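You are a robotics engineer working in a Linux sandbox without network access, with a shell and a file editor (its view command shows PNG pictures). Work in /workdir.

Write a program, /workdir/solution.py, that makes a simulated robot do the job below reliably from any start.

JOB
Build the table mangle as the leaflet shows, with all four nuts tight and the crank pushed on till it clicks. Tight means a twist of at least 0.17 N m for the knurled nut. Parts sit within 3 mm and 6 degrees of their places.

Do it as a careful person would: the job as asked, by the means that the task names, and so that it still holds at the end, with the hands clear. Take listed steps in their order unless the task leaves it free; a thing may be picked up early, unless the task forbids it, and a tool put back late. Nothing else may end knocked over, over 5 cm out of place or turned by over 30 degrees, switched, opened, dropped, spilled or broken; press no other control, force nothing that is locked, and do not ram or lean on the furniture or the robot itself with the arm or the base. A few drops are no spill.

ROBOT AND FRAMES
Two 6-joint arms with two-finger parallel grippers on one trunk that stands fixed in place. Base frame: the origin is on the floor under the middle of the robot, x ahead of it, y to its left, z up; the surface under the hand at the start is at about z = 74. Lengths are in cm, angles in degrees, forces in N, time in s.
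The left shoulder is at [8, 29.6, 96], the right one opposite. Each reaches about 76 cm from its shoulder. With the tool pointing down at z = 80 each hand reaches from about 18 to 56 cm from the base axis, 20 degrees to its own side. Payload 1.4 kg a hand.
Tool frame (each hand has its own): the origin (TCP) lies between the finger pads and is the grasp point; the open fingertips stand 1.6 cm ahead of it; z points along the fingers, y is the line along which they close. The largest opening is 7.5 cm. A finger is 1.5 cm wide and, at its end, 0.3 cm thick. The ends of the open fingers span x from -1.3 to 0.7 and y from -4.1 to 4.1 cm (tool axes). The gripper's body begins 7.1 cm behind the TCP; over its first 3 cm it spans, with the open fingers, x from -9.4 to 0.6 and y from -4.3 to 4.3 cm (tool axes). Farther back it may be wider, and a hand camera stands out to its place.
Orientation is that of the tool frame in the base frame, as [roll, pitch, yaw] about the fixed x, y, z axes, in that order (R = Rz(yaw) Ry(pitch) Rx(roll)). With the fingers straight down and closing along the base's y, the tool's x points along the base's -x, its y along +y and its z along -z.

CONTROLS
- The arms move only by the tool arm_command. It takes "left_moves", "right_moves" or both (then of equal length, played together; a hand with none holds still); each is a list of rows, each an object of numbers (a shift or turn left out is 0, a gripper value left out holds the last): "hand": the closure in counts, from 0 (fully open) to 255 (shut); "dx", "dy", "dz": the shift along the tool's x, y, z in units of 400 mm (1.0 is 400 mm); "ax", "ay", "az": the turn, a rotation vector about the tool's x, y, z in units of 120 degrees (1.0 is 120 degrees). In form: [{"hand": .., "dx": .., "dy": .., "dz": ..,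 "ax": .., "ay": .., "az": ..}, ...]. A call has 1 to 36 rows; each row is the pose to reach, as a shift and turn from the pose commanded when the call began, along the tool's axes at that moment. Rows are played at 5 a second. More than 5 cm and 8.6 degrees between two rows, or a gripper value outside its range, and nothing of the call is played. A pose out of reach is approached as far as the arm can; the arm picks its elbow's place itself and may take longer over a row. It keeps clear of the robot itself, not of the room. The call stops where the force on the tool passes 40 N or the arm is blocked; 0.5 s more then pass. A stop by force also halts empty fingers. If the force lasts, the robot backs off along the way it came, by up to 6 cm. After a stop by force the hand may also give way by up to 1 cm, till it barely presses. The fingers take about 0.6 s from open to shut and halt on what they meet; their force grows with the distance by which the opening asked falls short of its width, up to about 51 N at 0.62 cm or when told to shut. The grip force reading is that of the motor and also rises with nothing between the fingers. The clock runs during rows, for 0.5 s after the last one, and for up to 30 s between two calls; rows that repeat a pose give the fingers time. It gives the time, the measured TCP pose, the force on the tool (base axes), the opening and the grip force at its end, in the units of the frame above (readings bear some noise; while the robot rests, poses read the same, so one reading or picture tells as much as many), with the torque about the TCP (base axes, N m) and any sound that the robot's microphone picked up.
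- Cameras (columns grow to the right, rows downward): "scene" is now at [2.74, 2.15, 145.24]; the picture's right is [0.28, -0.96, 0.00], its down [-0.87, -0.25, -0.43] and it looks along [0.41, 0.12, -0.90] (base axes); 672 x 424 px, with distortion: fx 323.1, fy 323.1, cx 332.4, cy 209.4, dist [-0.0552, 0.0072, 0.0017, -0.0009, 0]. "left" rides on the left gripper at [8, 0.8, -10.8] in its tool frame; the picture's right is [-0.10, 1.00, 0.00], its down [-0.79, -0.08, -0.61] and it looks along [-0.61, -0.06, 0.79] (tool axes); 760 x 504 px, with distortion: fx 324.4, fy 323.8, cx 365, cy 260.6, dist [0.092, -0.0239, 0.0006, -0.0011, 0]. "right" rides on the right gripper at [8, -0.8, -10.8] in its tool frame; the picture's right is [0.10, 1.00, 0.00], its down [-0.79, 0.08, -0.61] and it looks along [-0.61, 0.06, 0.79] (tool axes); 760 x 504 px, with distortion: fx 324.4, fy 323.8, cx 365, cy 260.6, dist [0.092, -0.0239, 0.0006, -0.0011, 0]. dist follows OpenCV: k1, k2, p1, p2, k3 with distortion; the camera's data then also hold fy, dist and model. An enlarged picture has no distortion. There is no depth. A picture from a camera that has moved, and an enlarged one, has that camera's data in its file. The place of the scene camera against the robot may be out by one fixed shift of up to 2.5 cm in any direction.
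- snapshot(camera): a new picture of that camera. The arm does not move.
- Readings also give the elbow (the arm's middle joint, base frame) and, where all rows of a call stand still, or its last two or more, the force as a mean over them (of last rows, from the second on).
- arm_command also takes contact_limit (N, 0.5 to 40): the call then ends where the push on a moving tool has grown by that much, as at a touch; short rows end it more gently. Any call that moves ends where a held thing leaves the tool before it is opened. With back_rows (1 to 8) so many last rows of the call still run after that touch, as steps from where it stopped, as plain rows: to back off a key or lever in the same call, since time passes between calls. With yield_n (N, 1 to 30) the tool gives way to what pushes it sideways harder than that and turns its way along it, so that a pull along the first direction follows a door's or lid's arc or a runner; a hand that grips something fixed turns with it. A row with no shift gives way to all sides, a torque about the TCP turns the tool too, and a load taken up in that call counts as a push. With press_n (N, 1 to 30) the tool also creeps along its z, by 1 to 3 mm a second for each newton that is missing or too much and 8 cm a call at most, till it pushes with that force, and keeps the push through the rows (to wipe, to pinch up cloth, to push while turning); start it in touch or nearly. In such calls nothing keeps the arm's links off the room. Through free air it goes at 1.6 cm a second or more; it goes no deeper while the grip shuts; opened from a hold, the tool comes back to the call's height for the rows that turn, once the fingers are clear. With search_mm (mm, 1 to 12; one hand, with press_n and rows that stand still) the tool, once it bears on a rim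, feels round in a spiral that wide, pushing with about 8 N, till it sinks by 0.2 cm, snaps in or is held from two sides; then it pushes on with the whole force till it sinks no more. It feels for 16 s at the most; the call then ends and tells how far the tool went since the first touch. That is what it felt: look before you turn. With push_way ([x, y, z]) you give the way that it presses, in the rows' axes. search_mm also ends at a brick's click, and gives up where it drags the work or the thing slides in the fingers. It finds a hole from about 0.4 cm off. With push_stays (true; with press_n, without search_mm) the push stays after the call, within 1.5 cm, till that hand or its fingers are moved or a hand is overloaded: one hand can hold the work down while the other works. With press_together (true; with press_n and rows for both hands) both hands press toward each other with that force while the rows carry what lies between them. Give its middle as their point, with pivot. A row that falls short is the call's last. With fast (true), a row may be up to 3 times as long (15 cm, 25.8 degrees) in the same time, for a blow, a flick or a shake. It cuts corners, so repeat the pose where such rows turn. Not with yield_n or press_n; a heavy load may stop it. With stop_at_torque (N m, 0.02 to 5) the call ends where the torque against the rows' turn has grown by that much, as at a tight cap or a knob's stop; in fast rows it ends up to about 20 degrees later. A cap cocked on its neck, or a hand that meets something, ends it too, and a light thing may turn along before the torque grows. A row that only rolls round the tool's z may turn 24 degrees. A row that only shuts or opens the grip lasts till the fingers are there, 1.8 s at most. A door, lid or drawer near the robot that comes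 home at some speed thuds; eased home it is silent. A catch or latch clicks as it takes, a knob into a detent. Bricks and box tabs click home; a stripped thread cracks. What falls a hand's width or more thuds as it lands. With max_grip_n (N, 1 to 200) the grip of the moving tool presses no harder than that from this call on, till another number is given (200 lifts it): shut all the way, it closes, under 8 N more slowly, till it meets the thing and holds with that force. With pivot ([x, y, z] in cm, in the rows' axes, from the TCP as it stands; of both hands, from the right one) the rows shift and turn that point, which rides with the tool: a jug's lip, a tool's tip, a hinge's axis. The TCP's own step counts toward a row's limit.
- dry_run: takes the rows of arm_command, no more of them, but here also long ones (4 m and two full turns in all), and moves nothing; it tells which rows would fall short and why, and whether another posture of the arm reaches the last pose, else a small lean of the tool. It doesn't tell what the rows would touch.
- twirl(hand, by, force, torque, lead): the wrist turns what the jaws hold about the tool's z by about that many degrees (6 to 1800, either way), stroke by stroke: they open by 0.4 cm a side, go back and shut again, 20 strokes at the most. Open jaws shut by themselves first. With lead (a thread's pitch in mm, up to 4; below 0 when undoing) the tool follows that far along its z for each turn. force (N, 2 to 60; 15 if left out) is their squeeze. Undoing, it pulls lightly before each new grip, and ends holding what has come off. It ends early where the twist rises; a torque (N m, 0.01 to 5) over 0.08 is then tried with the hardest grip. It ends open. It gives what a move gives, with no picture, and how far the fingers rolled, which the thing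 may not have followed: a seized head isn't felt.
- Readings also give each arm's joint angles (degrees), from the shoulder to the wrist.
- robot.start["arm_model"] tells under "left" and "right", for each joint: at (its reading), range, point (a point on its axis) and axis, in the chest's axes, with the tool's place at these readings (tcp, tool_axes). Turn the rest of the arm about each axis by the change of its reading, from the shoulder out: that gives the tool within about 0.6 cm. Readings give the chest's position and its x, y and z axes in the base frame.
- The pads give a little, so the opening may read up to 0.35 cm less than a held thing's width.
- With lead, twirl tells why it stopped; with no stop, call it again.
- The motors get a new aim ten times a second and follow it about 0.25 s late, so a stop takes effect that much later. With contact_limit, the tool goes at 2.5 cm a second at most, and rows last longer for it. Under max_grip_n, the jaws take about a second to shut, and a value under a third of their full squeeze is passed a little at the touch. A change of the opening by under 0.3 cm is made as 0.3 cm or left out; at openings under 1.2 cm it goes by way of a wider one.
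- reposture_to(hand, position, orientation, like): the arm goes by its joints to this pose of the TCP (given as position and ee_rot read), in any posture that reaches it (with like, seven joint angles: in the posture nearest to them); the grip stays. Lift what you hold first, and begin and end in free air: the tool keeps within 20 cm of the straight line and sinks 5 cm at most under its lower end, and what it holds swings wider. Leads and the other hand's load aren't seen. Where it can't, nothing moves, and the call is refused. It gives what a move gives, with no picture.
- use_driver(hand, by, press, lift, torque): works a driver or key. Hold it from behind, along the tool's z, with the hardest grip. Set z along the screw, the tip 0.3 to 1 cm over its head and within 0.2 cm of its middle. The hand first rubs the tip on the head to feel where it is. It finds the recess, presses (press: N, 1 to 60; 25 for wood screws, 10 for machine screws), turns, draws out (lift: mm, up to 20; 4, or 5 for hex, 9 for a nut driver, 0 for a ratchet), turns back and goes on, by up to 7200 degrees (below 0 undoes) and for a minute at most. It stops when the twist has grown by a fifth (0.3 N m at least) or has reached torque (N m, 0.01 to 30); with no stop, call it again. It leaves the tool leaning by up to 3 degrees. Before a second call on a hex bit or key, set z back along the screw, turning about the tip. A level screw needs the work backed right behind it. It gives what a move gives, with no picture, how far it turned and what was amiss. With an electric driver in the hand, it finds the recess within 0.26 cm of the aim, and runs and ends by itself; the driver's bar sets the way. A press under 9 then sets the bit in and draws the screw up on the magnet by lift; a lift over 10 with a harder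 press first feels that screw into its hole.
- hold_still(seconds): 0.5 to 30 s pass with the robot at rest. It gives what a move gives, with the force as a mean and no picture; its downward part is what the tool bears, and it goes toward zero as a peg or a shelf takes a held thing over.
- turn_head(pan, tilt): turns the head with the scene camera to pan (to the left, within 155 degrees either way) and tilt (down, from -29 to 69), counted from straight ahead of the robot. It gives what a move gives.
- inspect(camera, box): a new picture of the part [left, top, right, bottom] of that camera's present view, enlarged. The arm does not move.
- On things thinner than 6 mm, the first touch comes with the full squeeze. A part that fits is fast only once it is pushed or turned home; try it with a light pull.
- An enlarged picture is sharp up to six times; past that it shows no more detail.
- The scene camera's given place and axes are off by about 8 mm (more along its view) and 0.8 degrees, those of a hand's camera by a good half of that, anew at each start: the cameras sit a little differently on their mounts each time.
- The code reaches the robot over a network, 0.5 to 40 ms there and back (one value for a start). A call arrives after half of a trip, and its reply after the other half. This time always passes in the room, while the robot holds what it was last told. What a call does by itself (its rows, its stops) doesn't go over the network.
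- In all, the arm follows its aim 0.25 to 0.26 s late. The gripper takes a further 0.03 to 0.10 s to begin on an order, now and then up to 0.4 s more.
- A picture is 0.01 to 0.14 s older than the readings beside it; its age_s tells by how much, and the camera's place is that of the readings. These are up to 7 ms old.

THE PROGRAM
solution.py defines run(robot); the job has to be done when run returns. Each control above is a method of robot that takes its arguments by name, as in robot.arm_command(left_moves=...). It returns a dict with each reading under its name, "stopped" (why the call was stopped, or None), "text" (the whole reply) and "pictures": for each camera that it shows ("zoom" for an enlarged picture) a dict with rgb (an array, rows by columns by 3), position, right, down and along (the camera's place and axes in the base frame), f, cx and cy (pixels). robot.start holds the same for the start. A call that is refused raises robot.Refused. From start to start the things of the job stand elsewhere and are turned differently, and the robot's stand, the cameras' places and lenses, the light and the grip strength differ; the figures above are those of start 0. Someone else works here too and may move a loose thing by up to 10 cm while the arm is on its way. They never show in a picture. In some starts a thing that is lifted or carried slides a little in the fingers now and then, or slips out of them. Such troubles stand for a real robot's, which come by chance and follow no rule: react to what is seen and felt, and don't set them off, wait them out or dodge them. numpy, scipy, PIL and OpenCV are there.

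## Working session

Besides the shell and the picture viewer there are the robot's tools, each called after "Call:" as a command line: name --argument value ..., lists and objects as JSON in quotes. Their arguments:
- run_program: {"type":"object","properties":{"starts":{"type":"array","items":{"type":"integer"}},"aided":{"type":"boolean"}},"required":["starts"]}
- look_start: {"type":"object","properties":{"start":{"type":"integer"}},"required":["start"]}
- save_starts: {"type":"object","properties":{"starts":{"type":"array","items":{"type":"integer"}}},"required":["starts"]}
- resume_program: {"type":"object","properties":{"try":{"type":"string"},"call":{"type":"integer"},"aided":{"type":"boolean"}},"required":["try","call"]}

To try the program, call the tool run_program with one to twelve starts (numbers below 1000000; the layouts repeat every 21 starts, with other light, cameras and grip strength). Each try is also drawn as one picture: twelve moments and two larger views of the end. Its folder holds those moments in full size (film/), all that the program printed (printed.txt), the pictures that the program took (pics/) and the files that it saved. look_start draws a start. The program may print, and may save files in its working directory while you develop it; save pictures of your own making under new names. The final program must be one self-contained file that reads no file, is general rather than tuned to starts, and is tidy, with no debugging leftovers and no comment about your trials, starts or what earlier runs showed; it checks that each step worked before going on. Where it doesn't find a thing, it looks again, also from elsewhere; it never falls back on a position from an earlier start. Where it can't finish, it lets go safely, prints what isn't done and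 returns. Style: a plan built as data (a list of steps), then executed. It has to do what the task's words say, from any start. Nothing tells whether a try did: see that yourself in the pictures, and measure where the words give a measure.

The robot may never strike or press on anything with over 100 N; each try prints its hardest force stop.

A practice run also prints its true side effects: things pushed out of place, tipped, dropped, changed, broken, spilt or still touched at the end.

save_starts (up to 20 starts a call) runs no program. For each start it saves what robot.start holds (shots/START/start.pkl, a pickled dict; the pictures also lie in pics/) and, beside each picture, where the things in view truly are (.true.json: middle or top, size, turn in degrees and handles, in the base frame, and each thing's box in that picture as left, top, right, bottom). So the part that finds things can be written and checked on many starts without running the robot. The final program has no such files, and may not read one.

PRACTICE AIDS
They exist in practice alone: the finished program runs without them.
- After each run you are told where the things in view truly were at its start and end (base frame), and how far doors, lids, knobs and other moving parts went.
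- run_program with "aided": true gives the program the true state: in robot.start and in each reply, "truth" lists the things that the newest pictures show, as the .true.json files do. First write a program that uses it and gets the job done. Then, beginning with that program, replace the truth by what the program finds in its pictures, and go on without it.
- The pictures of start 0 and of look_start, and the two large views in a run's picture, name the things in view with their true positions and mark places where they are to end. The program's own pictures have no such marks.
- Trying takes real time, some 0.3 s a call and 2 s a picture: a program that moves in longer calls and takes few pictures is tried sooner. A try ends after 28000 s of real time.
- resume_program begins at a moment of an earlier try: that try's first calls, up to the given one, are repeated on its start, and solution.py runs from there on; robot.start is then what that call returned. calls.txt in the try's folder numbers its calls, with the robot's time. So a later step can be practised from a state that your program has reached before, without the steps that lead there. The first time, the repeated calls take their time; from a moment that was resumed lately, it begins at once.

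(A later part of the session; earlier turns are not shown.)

```bash
cd /workdir/dev; cat arm.py parts.py
```

```text
from space import *
from functools import lru_cache
from scipy.optimize import least_squares

# ---------------------------------------------------------------- driving an arm

JOINT_PACE = np.array([1.5, 1.5, 1.5, 2.5, 3., 5.])
JOINT_SPREAD = np.array([12., 18, 20, 25, 20, 30])
JOINT_STIFFNESS = np.array([320., 320, 320, 15, 15, 10])
# Spreads of the arm's errors: joint offsets, sag of four joints, shift and turn of the tool, shift of the base.
ERROR_MEAN = np.r_[[0.] * 6, 0.3, 0.8, 0.5, 0, 0.1, 0, -0.3, 0, -0.3, 0, 0, 0, 0]
ERROR_SPREAD = np.r_[[0.7] * 3, [2.] * 3, [0.5] * 4, [0.15] * 3, 0.25, 0.25, 0.7, [0.35] * 3]


class Trouble(Exception):
    """Something did not work out; the step may be tried again."""


class NoGrip(Trouble):
    """A thing lies where no hand can take it."""


def reading_pose(reply, side):
    R = Rotation.from_euler('xyz', reply[side + '_ee_rot'], degrees=True).as_matrix()
    return pose(R, reply[side + '_position'])


@lru_cache(None)
def _hand(tenths):
    solids = fingers(tenths / 10)
    whole = Shape(solids, spacing=0.12)
    sharp = (whole.points[:, 2] > -5) & (whole.points[:, [0, 2]].max(1) > -3)
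    rest = [s for s in solids if s.tag != 'finger'] + [box(-10, -7.3, -1.5, 1.5, -11.5, -8.6),
                                                       box(-2, 7, -0.9, 0.9, -12.6, -11.2),
                                                       box(6.8, 9.2, -1.8, 1.8, -12, -9.6),
                                                       cone(2, (-4.4, 0), 2.8, 2.8, -14, -8.6, n=12)]
    return (Shape(solids, layout=tuple(a[sharp] for a in whole.layout)),
            finger_skin(tenths / 10), skin(rest, 1.4))


def hand(opening):
    """The hand's shape, and points on its fingers and on the rest of it."""
    return _hand(int(round(opening * 10)))


class Arm:
    """One arm with its camera. Poses are true ones: the readings corrected by the arm's fitted errors."""

    def __init__(self, robot, side):
        self.robot, self.side, self.reply = robot, side, robot.start
        self.commanded = self.measured = reading_pose(self.reply, side)
        self.camera = robot.start['pictures'][side]
        self.given_mount = self.mount = inv(self.measured) @ View(self.camera).T
        self.errors, self.sag = ERROR_MEAN, np.zeros(6)
        self.held = self.grip = self.width = self.in_hand = self.other = self.tint = None
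        self.rng, self.shunned = np.random.default_rng(0), []

    def __getitem__(self, name):
        return self.reply[f'{self.side}_{name}']

    @property
    def q(self):
        return solve_joints(self.side, self.measured)[0]

    @property
    def T(self):
        return self.pose(self.q)

    @property
    def aim(self):
        """Where the tool has been told to be."""
        return self.pose(solve_joints(self.side, self.commanded)[0])

    @property
    def opening(self):
        return min(FULL_OPENING, max(0., self['width']))

    def slack(self, q, errors):
        """How far the joints truly stand from their readings."""
        fore, wrist = np.radians(q[..., 1] + q[..., 2]), np.radians(q[..., 1:4].sum(-1))
        hand_out, swing = np.sin(wrist) * np.sin(np.radians(q[..., 4])), np.cos(wrist) * np.cos(np.radians(q[..., 4]))
        none = 0 * fore
        loads = np.stack([none, np.sin(np.radians(q[..., 1])), np.sin(fore), hand_out, swing, none], -1)
        return errors[:6] + loads * np.r_[0, errors[6:10], 0]

    def pose(self, q, errors=None):
        e = self.errors if errors is None else errors
        return shift(*e[16:]) @ chain(self.side, q + self.slack(q, e))[0] @ twist(np.r_[e[10:13], np.radians(e[13:16])])

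    def joints(self, T):
        """The readings that put the tool at these poses, and the room left to the limits."""
        e = self.errors
        true, room = solve_joints(self.side, shift(*-e[16:]) @ T @ inv(twist(np.r_[e[10:13], np.radians(e[13:16])])))
        q = true - self.slack(true - self.slack(true, e), e)
        bend = np.radians(q[..., 2]) - math.atan2(6, 24.5)
        stretch = np.where(true[..., 2] > 13.8, np.degrees(bend) / 2.5, room)
        return q, np.minimum(np.minimum(q - RANGES[:, 0], RANGES[:, 1] - q).min(-1), stretch)

    def free(self, q, relief, opening, margin=0., load=None, shy=True):
        """Whether the arm, with a load given by points in the tool's frame, is clear at these joint angles."""
        T, balls = self.pose(q), chain(self.side, q)[1]
        _, finger_points, body_points = hand(opening)
        ok = (relief.clear(apply(T, finger_points), 0.1 + margin) & relief.clear(balls, 4.2 + min(margin, 1.)) &
              relief.clear(apply(T, body_points), 0.6 + margin, 0.3 + margin) &
              (np.minimum(q - RANGES[:, 0], RANGES[:, 1] - q).min(-1) > 1.5))
        if load is not None:
            ok &= relief.clear(apply(T, load), max(0.2, margin), margin)
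        if shy:
            mine = np.concatenate([balls, apply(T, HAND_BALLS)], -2)
            ok &= np.linalg.norm(mine[..., None, :] - self.other.balls(), axis=-1).min((-1, -2)) > 11
        return ok

    def balls(self):
        T, balls = chain(self.side, self.q)
        return np.vstack([balls, apply(T, HAND_BALLS)])

    def bulk(self):
        """The arm and its hand as things that may be in a camera's way."""
        T, balls = chain(self.side, self.q)
        joints = [foot(self.side), balls[0], balls[1], balls[2], apply(T, (-4.4, 0, -7))]
        links = [tube(a - 4 * unit(b - a), b + 4 * unit(b - a) * (r > 4.5), r)
                 for a, b, r in zip(joints, joints[1:], (5.5, 7, 4.5, 4.5))]
        return [(Shape(links), np.eye(4), 0.), (hand(self.opening)[0], self.T, 0.3)]

    def take_reply(self, reply):
        for arm in (self, self.other):
            arm.reply, arm.measured = reply, reading_pose(reply, arm.side)
        return reply

    def play(self, commands, closure=None, **options):
        """Plays commanded poses as rows. Returns why the arm stopped, or None."""
        while len(commands):
            steps = untwist(inv(self.commanded) @ commands[:36])
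            steps = np.c_[steps[:, :3] / 40, np.degrees(steps[:, 3:]) / 120]
            n = int(np.argmax(np.r_[np.maximum(np.abs(steps[:, :3]).max(1), np.linalg.norm(steps[:, 3:], axis=1)), 2] > 1))
            rows = [dict(zip(('dx', 'dy', 'dz', 'ax', 'ay', 'az'), map(float, step))) for step in steps[:n]]
            if closure is not None:
                rows[0]['hand'] = closure
            stopped = self.take_reply(self.robot.arm_command(**{self.side + '_moves': rows}, **options))['stopped']
            self.commanded, commands = (self.measured, []) if stopped else (commands[n - 1], commands[n:])
            if stopped:
                return stopped
        return None

    def settle(self):
        """After a move through free air, a command that the arm did not follow has been cut short by the robot."""
        distance, angle = gap(self.commanded, self.measured)
        if (distance > 0.5 or angle > 2) and (self.held is None or self.held.kind.small):
            self.commanded = self.measured
        self.sag = np.zeros(6)
        self.learn_sag()

    def glide(self, goals, step=1.5, **options):
        """Straight lines through some poses. Returns why the arm stopped, or None."""
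        stops = [self.aim] + list(np.reshape(goals, (-1, 4, 4)))
        q, room = self.joints(np.concatenate([between(a, b, step, 3 * step if step < 2 else 8) for a, b in zip(stops, stops[1:])]))
        if room.min() < 0:
            raise Trouble('a straight move leaves the reach of the arm')
        return self.play(chain(self.side, q)[0], **options)

    def move(self, goals, step=1.5, **options):
        stopped = self.glide(goals, step, **options)
        if stopped:
            raise Trouble(f'the {self.side} arm was stopped: {stopped}')

    def sweep_through(self, poses, closure=None, **options):
        """Works the fingers where the tool stands, then plays poses as rows. Returns why the arm stopped, or None."""
        return self.play(np.array([self.commanded, *chain(self.side, self.joints(np.array(poses))[0])[0]]), closure, **options)

    def reach(self, T, step=1.):
        """A short straight move through free air that allows for the arm's sag."""
        self.move([T @ inv(twist(self.sag))] * 2, step)
        self.check_arrival()
        self.learn_sag()

    def check_arrival(self):
        """Raises Trouble if the robot has held the tool back from a pose in free air."""
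        if gap(self.commanded, self.measured)[0] > (0.7 if self.held is None or self.held.kind.small else 2.5):
            self.shunned.append(self.aim)
            self.commanded = self.measured
            raise Trouble(f'the {self.side} arm does not get where it is sent')

    def feel(self, T, step=0.5, limit=16.):
        """A slow straight move that ends at a touch. Returns whether it went all the way."""
        return not self.glide([T @ inv(twist(self.sag))] * 2, step, contact_limit=limit)

    def strain(self, T, force):
        """How far the joints give, in degrees, when the tool pushes with some force at a pose."""
        q = self.joints(T)[0]
        levers = (chain(self.side, q + np.eye(6) / 2)[0] - chain(self.side, q - np.eye(6) / 2)[0])[:, :3, 3]
        return np.degrees(np.degrees(levers @ force) / 100 / JOINT_STIFFNESS)

    def push(self, T, *forces):
        """Holds the tool at a pose while it pushes with one force after another. Returns why it stopped, or None."""
        q = self.joints(T)[0]
        stops = [solve_joints(self.side, self.commanded)[0]] + [q + self.strain(T, force) for force in forces]
        rows = np.vstack([line_of(a, b, (0.3, 0.3, 0.3, 2, 2, 2))[1:] for a, b in zip(stops, stops[1:])] + [stops[-1]] * 2)
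        return self.play(chain(self.side, rows)[0])

    def learn_sag(self):
        excess = untwist(inv(self.aim) @ self.T) - self.sag
        size = np.linalg.norm(excess[:3]) + 15 * np.linalg.norm(excess[3:])
        self.sag = self.sag + excess * size ** 2 / (size ** 2 + 0.3 ** 2)

    def travel(self, T, relief, opening=None):
        """Goes to a pose round everything on the table."""
        goal, room = self.joints(T)
        start = solve_joints(self.side, self.commanded)[0]
        load = None if self.held is None else apply(self.in_hand, self.held.kind.skin)
        width = self.opening if opening is None else max(opening, self.opening)
        ends = np.array([start, goal])
        for margin in (2., 1.2, 0.6, 0.3, 0.):
            if room > 0 and self.free(ends, relief, width, margin, load)[int(not margin):].all():
                route = find_route(start, goal, lambda q: self.free(q, relief, width, margin, load),
                                   JOINT_PACE, JOINT_SPREAD, self.rng, 150)
                if route:
                    break
        else:
            raise Trouble(f'no free way for the {self.side} arm')
        step, commands = 3.5 if self.held is None else 2.2, []
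        for a, b in zip(route, route[1:]):
            fine = chain(self.side, line_of(a, b, 1.))[0]
            steps = np.array([gap(p, q) for p, q in zip(fine, fine[1:])]) / (step, 7.)
            n = max(1, math.ceil(steps.max() * len(steps)))
            commands += list(chain(self.side, np.linspace(a, b, n + 1)[list(range(1, n + 1)) + [n]])[0])
        stopped = self.play(np.array(commands), None if opening is None else closure_for(opening))
        if stopped:
            raise Trouble(f'the {self.side} arm was stopped: {stopped}')
        self.settle()

    def back_off(self, relief):
        """Draws the tool out of whatever it is close to, by the shortest straight way that ends in free air."""
        load = None if self.held is None else apply(self.in_hand, self.held.kind.skin)
        self.commanded, T = self.measured, self.T
        ways = unit([(0, 0, 1), (0, 0, 1) - T[:3, 2], -T[:3, 2], (0, 0, 1) + unit(foot(self.side) - T[:3, 3])])
        goals = np.array([shift(*way * length) @ T for length in np.arange(0, 14) for way in ways])
        q, room = self.joints(goals)
        ok = (room > 0) & self.free(q, relief, self.opening, 0.6, load, shy=False)
        if ok.any() and not ok[0]:
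            self.move(goals[np.argmax(ok)], 1.)

    def open(self, opening):
        self.play(np.array([self.commanded] * 2), closure_for(opening))

    def close(self, force):
        self.play(np.array([self.commanded] * 4), 255, max_grip_n=force)

    def look(self, points=None, spare=1., area=None):
        """An enlarged picture that shows some points or an area of the camera's picture, or else all of it."""
        if points is not None:
            area = picture_box(self.camera, apply(inv(self.T @ self.mount), points), spare)
        area = area or [0, 0, *self.camera['rgb'].shape[1::-1]]
        picture = self.robot.inspect(camera=self.side, box=area)['pictures']['zoom']
        view = View(picture)
        self.measured = view.T @ inv(self.given_mount)
        view.q, view.tool = self.q, self.T
        view.T, view.cover = view.tool @ self.mount, [(hand(self.opening)[0], view.tool, 0.12), (ROBOT_BODY, np.eye(4), 0.2)]
        return view

    def find_mount(self):
        """Fits the camera's place on the hand to the outlines of the fingers."""
        sights = []
        for opening in (2.5, FULL_OPENING):
            self.open(opening)
            view = self.look(area=[130, 150, 600, 462])
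            view.T = self.given_mount
            sights.append((view, hand(self.opening)[0]))
        hold = stiffness((0.25, 0.25, 0.5), 0.3, self.given_mount)
        view, shape = sights[-1]
        starts = [shift(*self.given_mount[:3, :3] @ (a, b, 0)) for a in (-0.4, 0, 0.4) for b in (-0.4, 0, 0.4)]
        fits = [fit_pose([view], shape, T, (0.6, 0.4, 0.2), (np.eye(4), hold))[0] for T in starts]
        T = max(fits, key=lambda T: edge_score([view], shape, T, 0.04)[0])
        for reach in (0.2, 0.1, 0.06):
            traces = [Trace(view, shape, T, reach, most=900) for view, shape in sights]
            for _ in range(4):
                information, pull = hold.copy(), hold @ untwist(inv(T))
                for t in traces:
                    H, g = t.equations(inv(t.view.T) @ T, max(1., 0.3 * reach * t.scale), t.contour)
                    information, pull = information + H, pull + g
                T = T @ twist(np.linalg.solve(information, pull))
        self.mount = inv(T) @ self.given_mount


HAND_BALLS = np.array([[0., 0, -1], [-6, 0, -6], [-1, 0, -6], [6.5, 0, -11], [-4.4, 0, -12]])


def closure_for(opening):
    return int(round(255 * (1 - min(opening, FULL_OPENING) / FULL_OPENING)))


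def picture_box(camera, Y, spare):
    """The part of a camera's picture that shows points given in its frame, with some centimetres to spare."""
    Y = Y[Y[:, 2] > 1] if (Y[:, 2] > 1).any() else np.array([[0., 0, 1]])
    size = np.array(camera['rgb'].shape[1::-1], float)
    xy = (Y[:, :2] / Y[:, 2:]).clip(-1.3, 1.3)
    r2 = (xy ** 2).sum(1, keepdims=True)
    uv = xy * (1 + r2 * (camera['dist'][0] + r2 * camera['dist'][1])) * camera['f'] + (camera['cx'], camera['cy'])
    border = spare * camera['f'] / Y[:, 2:]
    lo, hi = (uv - border).min(0).clip(0, size), (uv + border).max(0).clip(0, size)
    half = size / 2 * np.clip(((hi - lo) / size).max(), 1 / 6, 1)
    middle = ((lo + hi) / 2).clip(half, size - half)
    return [int(v) for v in np.round(np.r_[middle - half, middle + half])]


def fit_errors(arms, sightings):
    """Fits the arms' errors to sightings, and returns the shift and turn of the map that goes with them.

    A sighting is (arm, joint angles, pose of the tool on the map, root of its information)."""
    n = len(ERROR_SPREAD)
    groups = [(k, arm, *map(np.array, list(zip(*own))[1:]))
              for k, arm in enumerate(arms) for own in [[s for s in sightings if s[0] is arm]] if own]

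    def correction(x):
        return shift(40 + x[-3], x[-2]) @ turn_z(x[-1]) @ shift(-40)

    def misfits(x):
        out = [(x[:2 * n] - np.tile(ERROR_MEAN, 2)) / np.tile(ERROR_SPREAD, 2), x[2 * n:] / (3, 3, 1)]
        for k, arm, q, seen, roots in groups:
            e = (roots @ untwist(inv(correction(x) @ seen) @ arm.pose(q, x[k * n:k * n + n]))[..., None])[..., 0]
            out.append((e / (1 + (e ** 2).mean(1, keepdims=True) / 4) ** 0.35).ravel())
        return np.concatenate(out)

    x = least_squares(misfits, np.r_[arms[0].errors, arms[1].errors, 0, 0, 0], x_scale='jac', max_nfev=40).x
    arms[0].errors, arms[1].errors = x[:n], x[n:2 * n]
    return correction(x)
from kin import *
from functools import lru_cache

# ---------------------------------------------------------------- the parts

TABLE = 74.
CHEEK, STUD, BOARD_PEG = 12.5, 2.9, 7.
BASE_TOP, SLOT_FLOOR, BRACKET_TOP, POST_TOP, SPACER_TOP, STUD_TOP = 1.4, 5.6, 8.39, 16.25, 19.31, 21.4
HALF_TURN = [np.eye(4), turn_z(180)]


def frame_shape():
    solids = [prism(rounded(14.95, 7.43, 2), 2, 0.4, BASE_TOP, 'base')]
    for sx in (1, -1):
        x = sx * CHEEK
        solids.append(prism([(-6.16, BASE_TOP), (6.16, BASE_TOP), (4, SLOT_FLOOR), (-4, SLOT_FLOOR)], 0, x - 0.97, x + 0.97))
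        for sy in (1, -1):
            post = [(0.9, SLOT_FLOOR), (4, SLOT_FLOOR), (4, 15.84), (3.7, POST_TOP), (1.12, POST_TOP), (0.9, 15.86)]
            bracket = [(4, 3.67), (9.38, 7.78), (9.38, BRACKET_TOP), (4, BRACKET_TOP)]
            solids.append(prism(np.array(post) * (sy, 1), 0, x - 0.97, x + 0.97))
            solids.append(prism(np.array(bracket) * (sy, 1), 0, x - 0.78, x + 0.78))
            solids += rod(2, (x, sy * STUD), 0.65, POST_TOP, SPACER_TOP, 'spacer')
            solids += rod(2, (x, sy * STUD), 0.29, SPACER_TOP, STUD_TOP, 'stud', (0, 0.1))
            solids += rod(2, (x, sy * BOARD_PEG), 0.37, BRACKET_TOP, 9.89, 'peg', (0, 0.14))
    return Shape(solids, spacing=0.2)


def bearing_solids(back, face):
    """Block with two flanges and a round seat in one face."""
    r, depth = 0.83, 0.37
    ys = np.linspace(-1, 1, 7) * math.sqrt(r * r - (r - depth) ** 2)
    zs = np.r_[face, face - np.sign(face - back) * (np.sqrt(r * r - ys ** 2) - r + depth), face]
    solids = []
    for x0, x1, half in ((-1.07, 1.07, 0.79), (1.07, 1.47, 1.33), (-1.47, -1.07, 1.33)):
        y = np.r_[-half, ys, half]
        solids += [prism([(y[i], back), (y[i + 1], back), (y[i + 1], zs[i + 1]), (y[i], zs[i])], 0, x0, x1)
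                   for i in range(8)]
    return solids


def roller_shape(long_end):
    solids = rod(0, (0, 0), 2.5, -10.8, 10.8, 'body', (0.2, 0.2)) + rod(0, (0, 0), 0.8, -10.8, -14.4, 'shaft', (0, 0.12))
    if long_end:
        solids += rod(0, (0, 0), 0.8, 10.8, 15.1, 'shaft') + rod(0, (0, 0), 0.6, 15.1, 17.2, 'shaft', (0, 0.12))
    else:
        solids += rod(0, (0, 0), 0.8, 10.8, 14.4, 'shaft', (0, 0.12))
    return Shape(solids, [ring(circle(1.7), 0, s * 10.8) for s in (1, -1)], spacing=0.2)


def rail_shape():
    x = np.linspace(-11.4, 11.4, 17)
    arch = np.r_[np.c_[x, 3.8 - 2.93 * (x / 11.4) ** 2], [(11.4, 0), (-11.4, 0)]]
    solids = [box(s * 11.4, s * 13.8, -4.1, 4.1, 0, 0.76, 'plate') for s in (1, -1)] + [prism(arch, 1, -0.72, 0.72)]
    holes = [ring(circle(0.36, (a * CHEEK, b * STUD)), 2, 0.76) for a in (1, -1) for b in (1, -1)]
    return Shape(solids, holes, spacing=0.15)


def pan_shape():
    wall = Solid(section(rounded(9.8, 2.55, 0.75), 2, 0), section(rounded(10, 2.75, 0.75), 2, 2))
    return Shape([wall], [ring(rounded(9.8, 2.55, 0.55), 2, 2)], spacing=0.15)


def nut_shape():
    solids = rod(2, (0, 0), 0.71, 0, 0.55) + rod(2, (0, 0), 1.17, 0.55, 1.6, bevel=(0.05, 0.1))
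    return Shape(solids, [ring(circle(0.33), 2, z) for z in (0, 1.6)], spacing=0.06)


def board_shape():
    holes = [ring(circle(0.44, (s * CHEEK, 0)), 2, 1.2) for s in (1, -1)]
    return Shape([box(-13.8, 13.8, -2.4, 2.4, 0, 1.2)], holes, spacing=0.15)


def crank_shape():
    arm = [(0.79, -1), (0.79, -6.08), (0, -6.63), (-0.79, -6.08), (-0.79, -1)]
    handle = [(2.9, 0.75), (3.4, 1.12), (5., 1.05), (7.7, 1.27), (8.85, 1.27), (9.45, 0.75)]
    solids = rod(0, (0, 0), 1.28, 0, 2.92, bevel=(0.06, 0.06)) + [prism(arm, 0, 2.25, 2.89)]
    solids += [cone(0, (0, -5.7), r0, r1, x0, x1, 'handle') for (x0, r0), (x1, r1) in zip(handle, handle[1:])]
    return Shape(solids, [ring(circle(0.74), 0, 0), ring(circle(1.28), 0, 2.12)], spacing=0.1)


def pinches(centres, closing, width, leans, depths=(0.65,), cost=0.):
    """Grips as (tool pose in the part's frame, width, cost). closing turns the tool about the centre."""
    return [(shift(*centre) @ closing @ tool(0, lean) @ shift(0.05, 0, -depth), width, cost + 0.3 * i + 0.4 * j)
            for i, centre in enumerate(centres) for lean in leans for j, depth in enumerate(depths)]


@lru_cache(None)
def finger_skin(opening):
    return skin([s for s in fingers(opening) if s.tag == 'finger'], 0.6)


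def set_down(shape, T):
    """A pose shifted so that the shape stands on the level plane with its middle over the origin."""
    return shift(*-apply(T, shape.centre)[:2], -apply(T, shape.corners)[:, 2].min()) @ T


class Kind:
    """A sort of thing: its shape and paint, the turns that leave it unchanged, its grips and how it can lie."""

    def __init__(self, name, count, shape, paint, turns, grips=(), ups=((0, 0, 1),), spare=1.6, force=200):
        self.name, self.count, self.shape, self.paint, self.turns = name, count, shape, paint, np.array(turns)
        grips = [g for g in grips if shape.distance(apply(g[0], finger_skin(g[1] + 0.4))).min() > 0]
        self.grips, self.widths, self.costs = (np.array([g[k] for g in grips]) for k in range(3))
        self.spare, self.force, self.small = spare, force, shape.radius < 4
        self.skin = skin(shape.solids, 0.9)
        self.rests = [set_down(shape, pose(Rotation.align_vectors([(0, 0, 1)], [up])[0].as_matrix())) for up in unit(ups)]
        self.stands = [T for T in self.rests if np.abs(T[2, :3]).max() > 0.99]

    def yaws(self, rest, step):
        """Headings that all give a different look in one way of lying."""
        same = sum(abs((rest @ T @ inv(rest))[2, 2] - 1) < 1e-6 for T in self.turns)
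        return np.linspace(0, 360 / same, math.ceil(360 / same / step), endpoint=False) if same < 8 else [0.]


ANY_LEAN, SOME_LEAN = range(-165, 181, 15), range(-30, 46, 5)
ABOUT_X, ABOUT_Z = [turn_x(a) for a in range(0, 360, 15)], [turn_z(a) for a in range(0, 360, 15)]
ALONG = [(x, 0) for x in (0, 2, -2, 4, -4)]
STRAIGHT, ACROSS = np.eye(4), turn_z(90)
BLOCK_UPS = [(0, 0, 1), (0, 1, 0), (1, 0, 0)]
WOOD_HEIGHT = 2.2
TURNED_OVER = shift(z=WOOD_HEIGHT) @ turn_x(180)

FRAME = Kind('frame', 1, frame_shape(), 'red', HALF_TURN,
             [(T @ grip, width, cost) for T in HALF_TURN for s in (1, -1) for grip, width, cost in
              pinches([(s * CHEEK, -BOARD_PEG, 7.1)], ACROSS, 1.6, (35, 45, 55), (0.3,)) +
              pinches([(s * CHEEK, BOARD_PEG, 7.1)], ACROSS, 1.6, (-30, -45), (0.3,)) +
              pinches([(s * CHEEK, -2.6, 12)], ACROSS, 2., (50, 60, 70), (0.2,), 1.) +
              pinches([(s * CHEEK, 2.6, 12)], ACROSS, 2., (-30, -45), (0.2,), 1.) +
              pinches([(-CHEEK, s * 2.45, 12.2)], STRAIGHT, 3.1, (50, 62), (-0.4,), 1.5) +
              pinches([(-CHEEK, s * 2.45, 14.)], STRAIGHT, 3.1, (40,), (0.,), 2.) +
              pinches([(CHEEK, s * 2.45, 12)], STRAIGHT, 3.1, (-35, -45), (0.,), 1.5)], spare=1.1)
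PAN = Kind('drip pan', 1, pan_shape(), 'white', HALF_TURN,
           pinches([(x, y, 1.2) for x, y in ALONG], STRAIGHT, 5.4, SOME_LEAN), spare=1.8, force=20)
WOOD = Kind('wooden bearing', 2, Shape(bearing_solids(0, WOOD_HEIGHT), spacing=0.07), 'brown', HALF_TURN,
            pinches([(0, 0, 1.3), (0, 0, 1.65), (0, 0, 0.9)], ACROSS, 3., ANY_LEAN, (0.65, 1.)) +
            pinches([(1.1, 0, 1.1)], STRAIGHT, 2.8, ANY_LEAN, (0.65, 1.), 1.), BLOCK_UPS)
BRASS = Kind('brass bearing', 2, Shape(bearing_solids(3.03, 0.05) + rod(2, (0, 0), 0.46, 3.03, 4.23, bevel=(0, 0.12)), spacing=0.07),
             'brass', HALF_TURN, pinches([(0, 0, 2.), (0, 0, 2.4), (0, 0, 1.5)], ACROSS, 3., ANY_LEAN, (0.65, 1.)) +
             pinches([(1.1, 0, 1.6)], STRAIGHT, 2.8, ANY_LEAN, (0.65, 1.), 1.), BLOCK_UPS)
DRIVE_ROLLER = Kind('drive roller', 1, roller_shape(True), 'black', ABOUT_X,
                    [g for flip in HALF_TURN for g in pinches([(x, 0, 0) for x in (0.3, 1.8, -1.2)], flip, 5., SOME_LEAN, (0.,))])
TOP_ROLLER = Kind('top roller', 1, roller_shape(False), 'cream', ABOUT_X + [turn_z(180) @ T for T in ABOUT_X],
                  pinches([(x, 0, 0) for x in (0, 1.5, -1.5)], STRAIGHT, 5., SOME_LEAN, (0.,)))
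SPRING = Kind('spring', 2, Shape(rod(2, (0, 0), 0.88, 0, 2.6, bevel=(0.07, 0.07)), [ring(circle(0.61), 2, z) for z in (0, 2.6)], spacing=0.06),
              'steel', ABOUT_Z + [shift(z=2.6) @ turn_x(180) @ T for T in ABOUT_Z],
              [g for lean in (*range(-90, 91, 15), 23, 50) for g in
               pinches([(0, 0, 1.7), (0, 0, 1.3)], STRAIGHT, 1.8, [lean], (0.5, 0.9), min(3, ((lean - 38) / 12) ** 2))],
              [(0, 0, 1), (1, 0, 0)])
RAIL = Kind('top rail', 1, rail_shape(), 'red', HALF_TURN,
            pinches([(x, y, 2.7) for x, y in ALONG], STRAIGHT, 1.45, SOME_LEAN))
NUT = Kind('knurled nut', 4, nut_shape(), 'brass', ABOUT_Z, pinches([(0, 0, 1.1)], STRAIGHT, 2.35, (*ANY_LEAN, 8, 22, 48.5), (0.6, 0.85)),
           [(0, 0, 1), (0.47, 0, 0.88), (1, 0, 0), (0, 0, -1)])
BOARD = Kind('feed board', 2, board_shape(), 'pine', HALF_TURN,
             pinches([(x, y, 0.75) for x, y in ALONG], STRAIGHT, 4.8, SOME_LEAN, (0.95, 1.25)))
CRANK = Kind('crank', 1, crank_shape(), 'black', [np.eye(4)],
             [g for a in (90, -90) for flip in HALF_TURN
              for g in pinches([(x, 0, -5.7) for x in (6.2, 5, 8)], turn_x(a) @ flip, 2.3, SOME_LEAN, (0.6,))], [(0, 1, 0), (0, -1, 0)])
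PARTS = [FRAME, RAIL, DRIVE_ROLLER, TOP_ROLLER, BOARD, PAN, CRANK, BRASS, NUT, WOOD, SPRING]

PEG_BOARD = Kind('peg board', 1, Shape([box(-13, 13, -4.9, 4.9, 0, 0.9)]), 'oak', HALF_TURN)
CRADLE = Kind('cradle', 1, Shape([box(-6.4, 6.4, -7.7, 7.7, 0, 0.9), box(-5.8, 5.8, -7, 7, 0.9, 1.2, drawn=False)]),
              'brown', HALF_TURN)
LEAFLET = Kind('leaflet', 1, Shape([prism([(0, 0), (15, 26.1), (15.1, 26.1), (20, 0)], 1, -21, 21)], spacing=0.5),
               'cream', [np.eye(4)])
FIXTURES = [LEAFLET, PEG_BOARD, CRADLE]


class Thing:
    """A thing in the room. A fitted part has a place in the frame's coordinates and moves with it."""

    def __init__(self, kind, T, score=0.):
        self.kind, self.shape, self.T, self.score, self.place = kind, kind.shape, T, score, None

    @property
    def centre(self):
        return apply(self.T, self.shape.centre)
```

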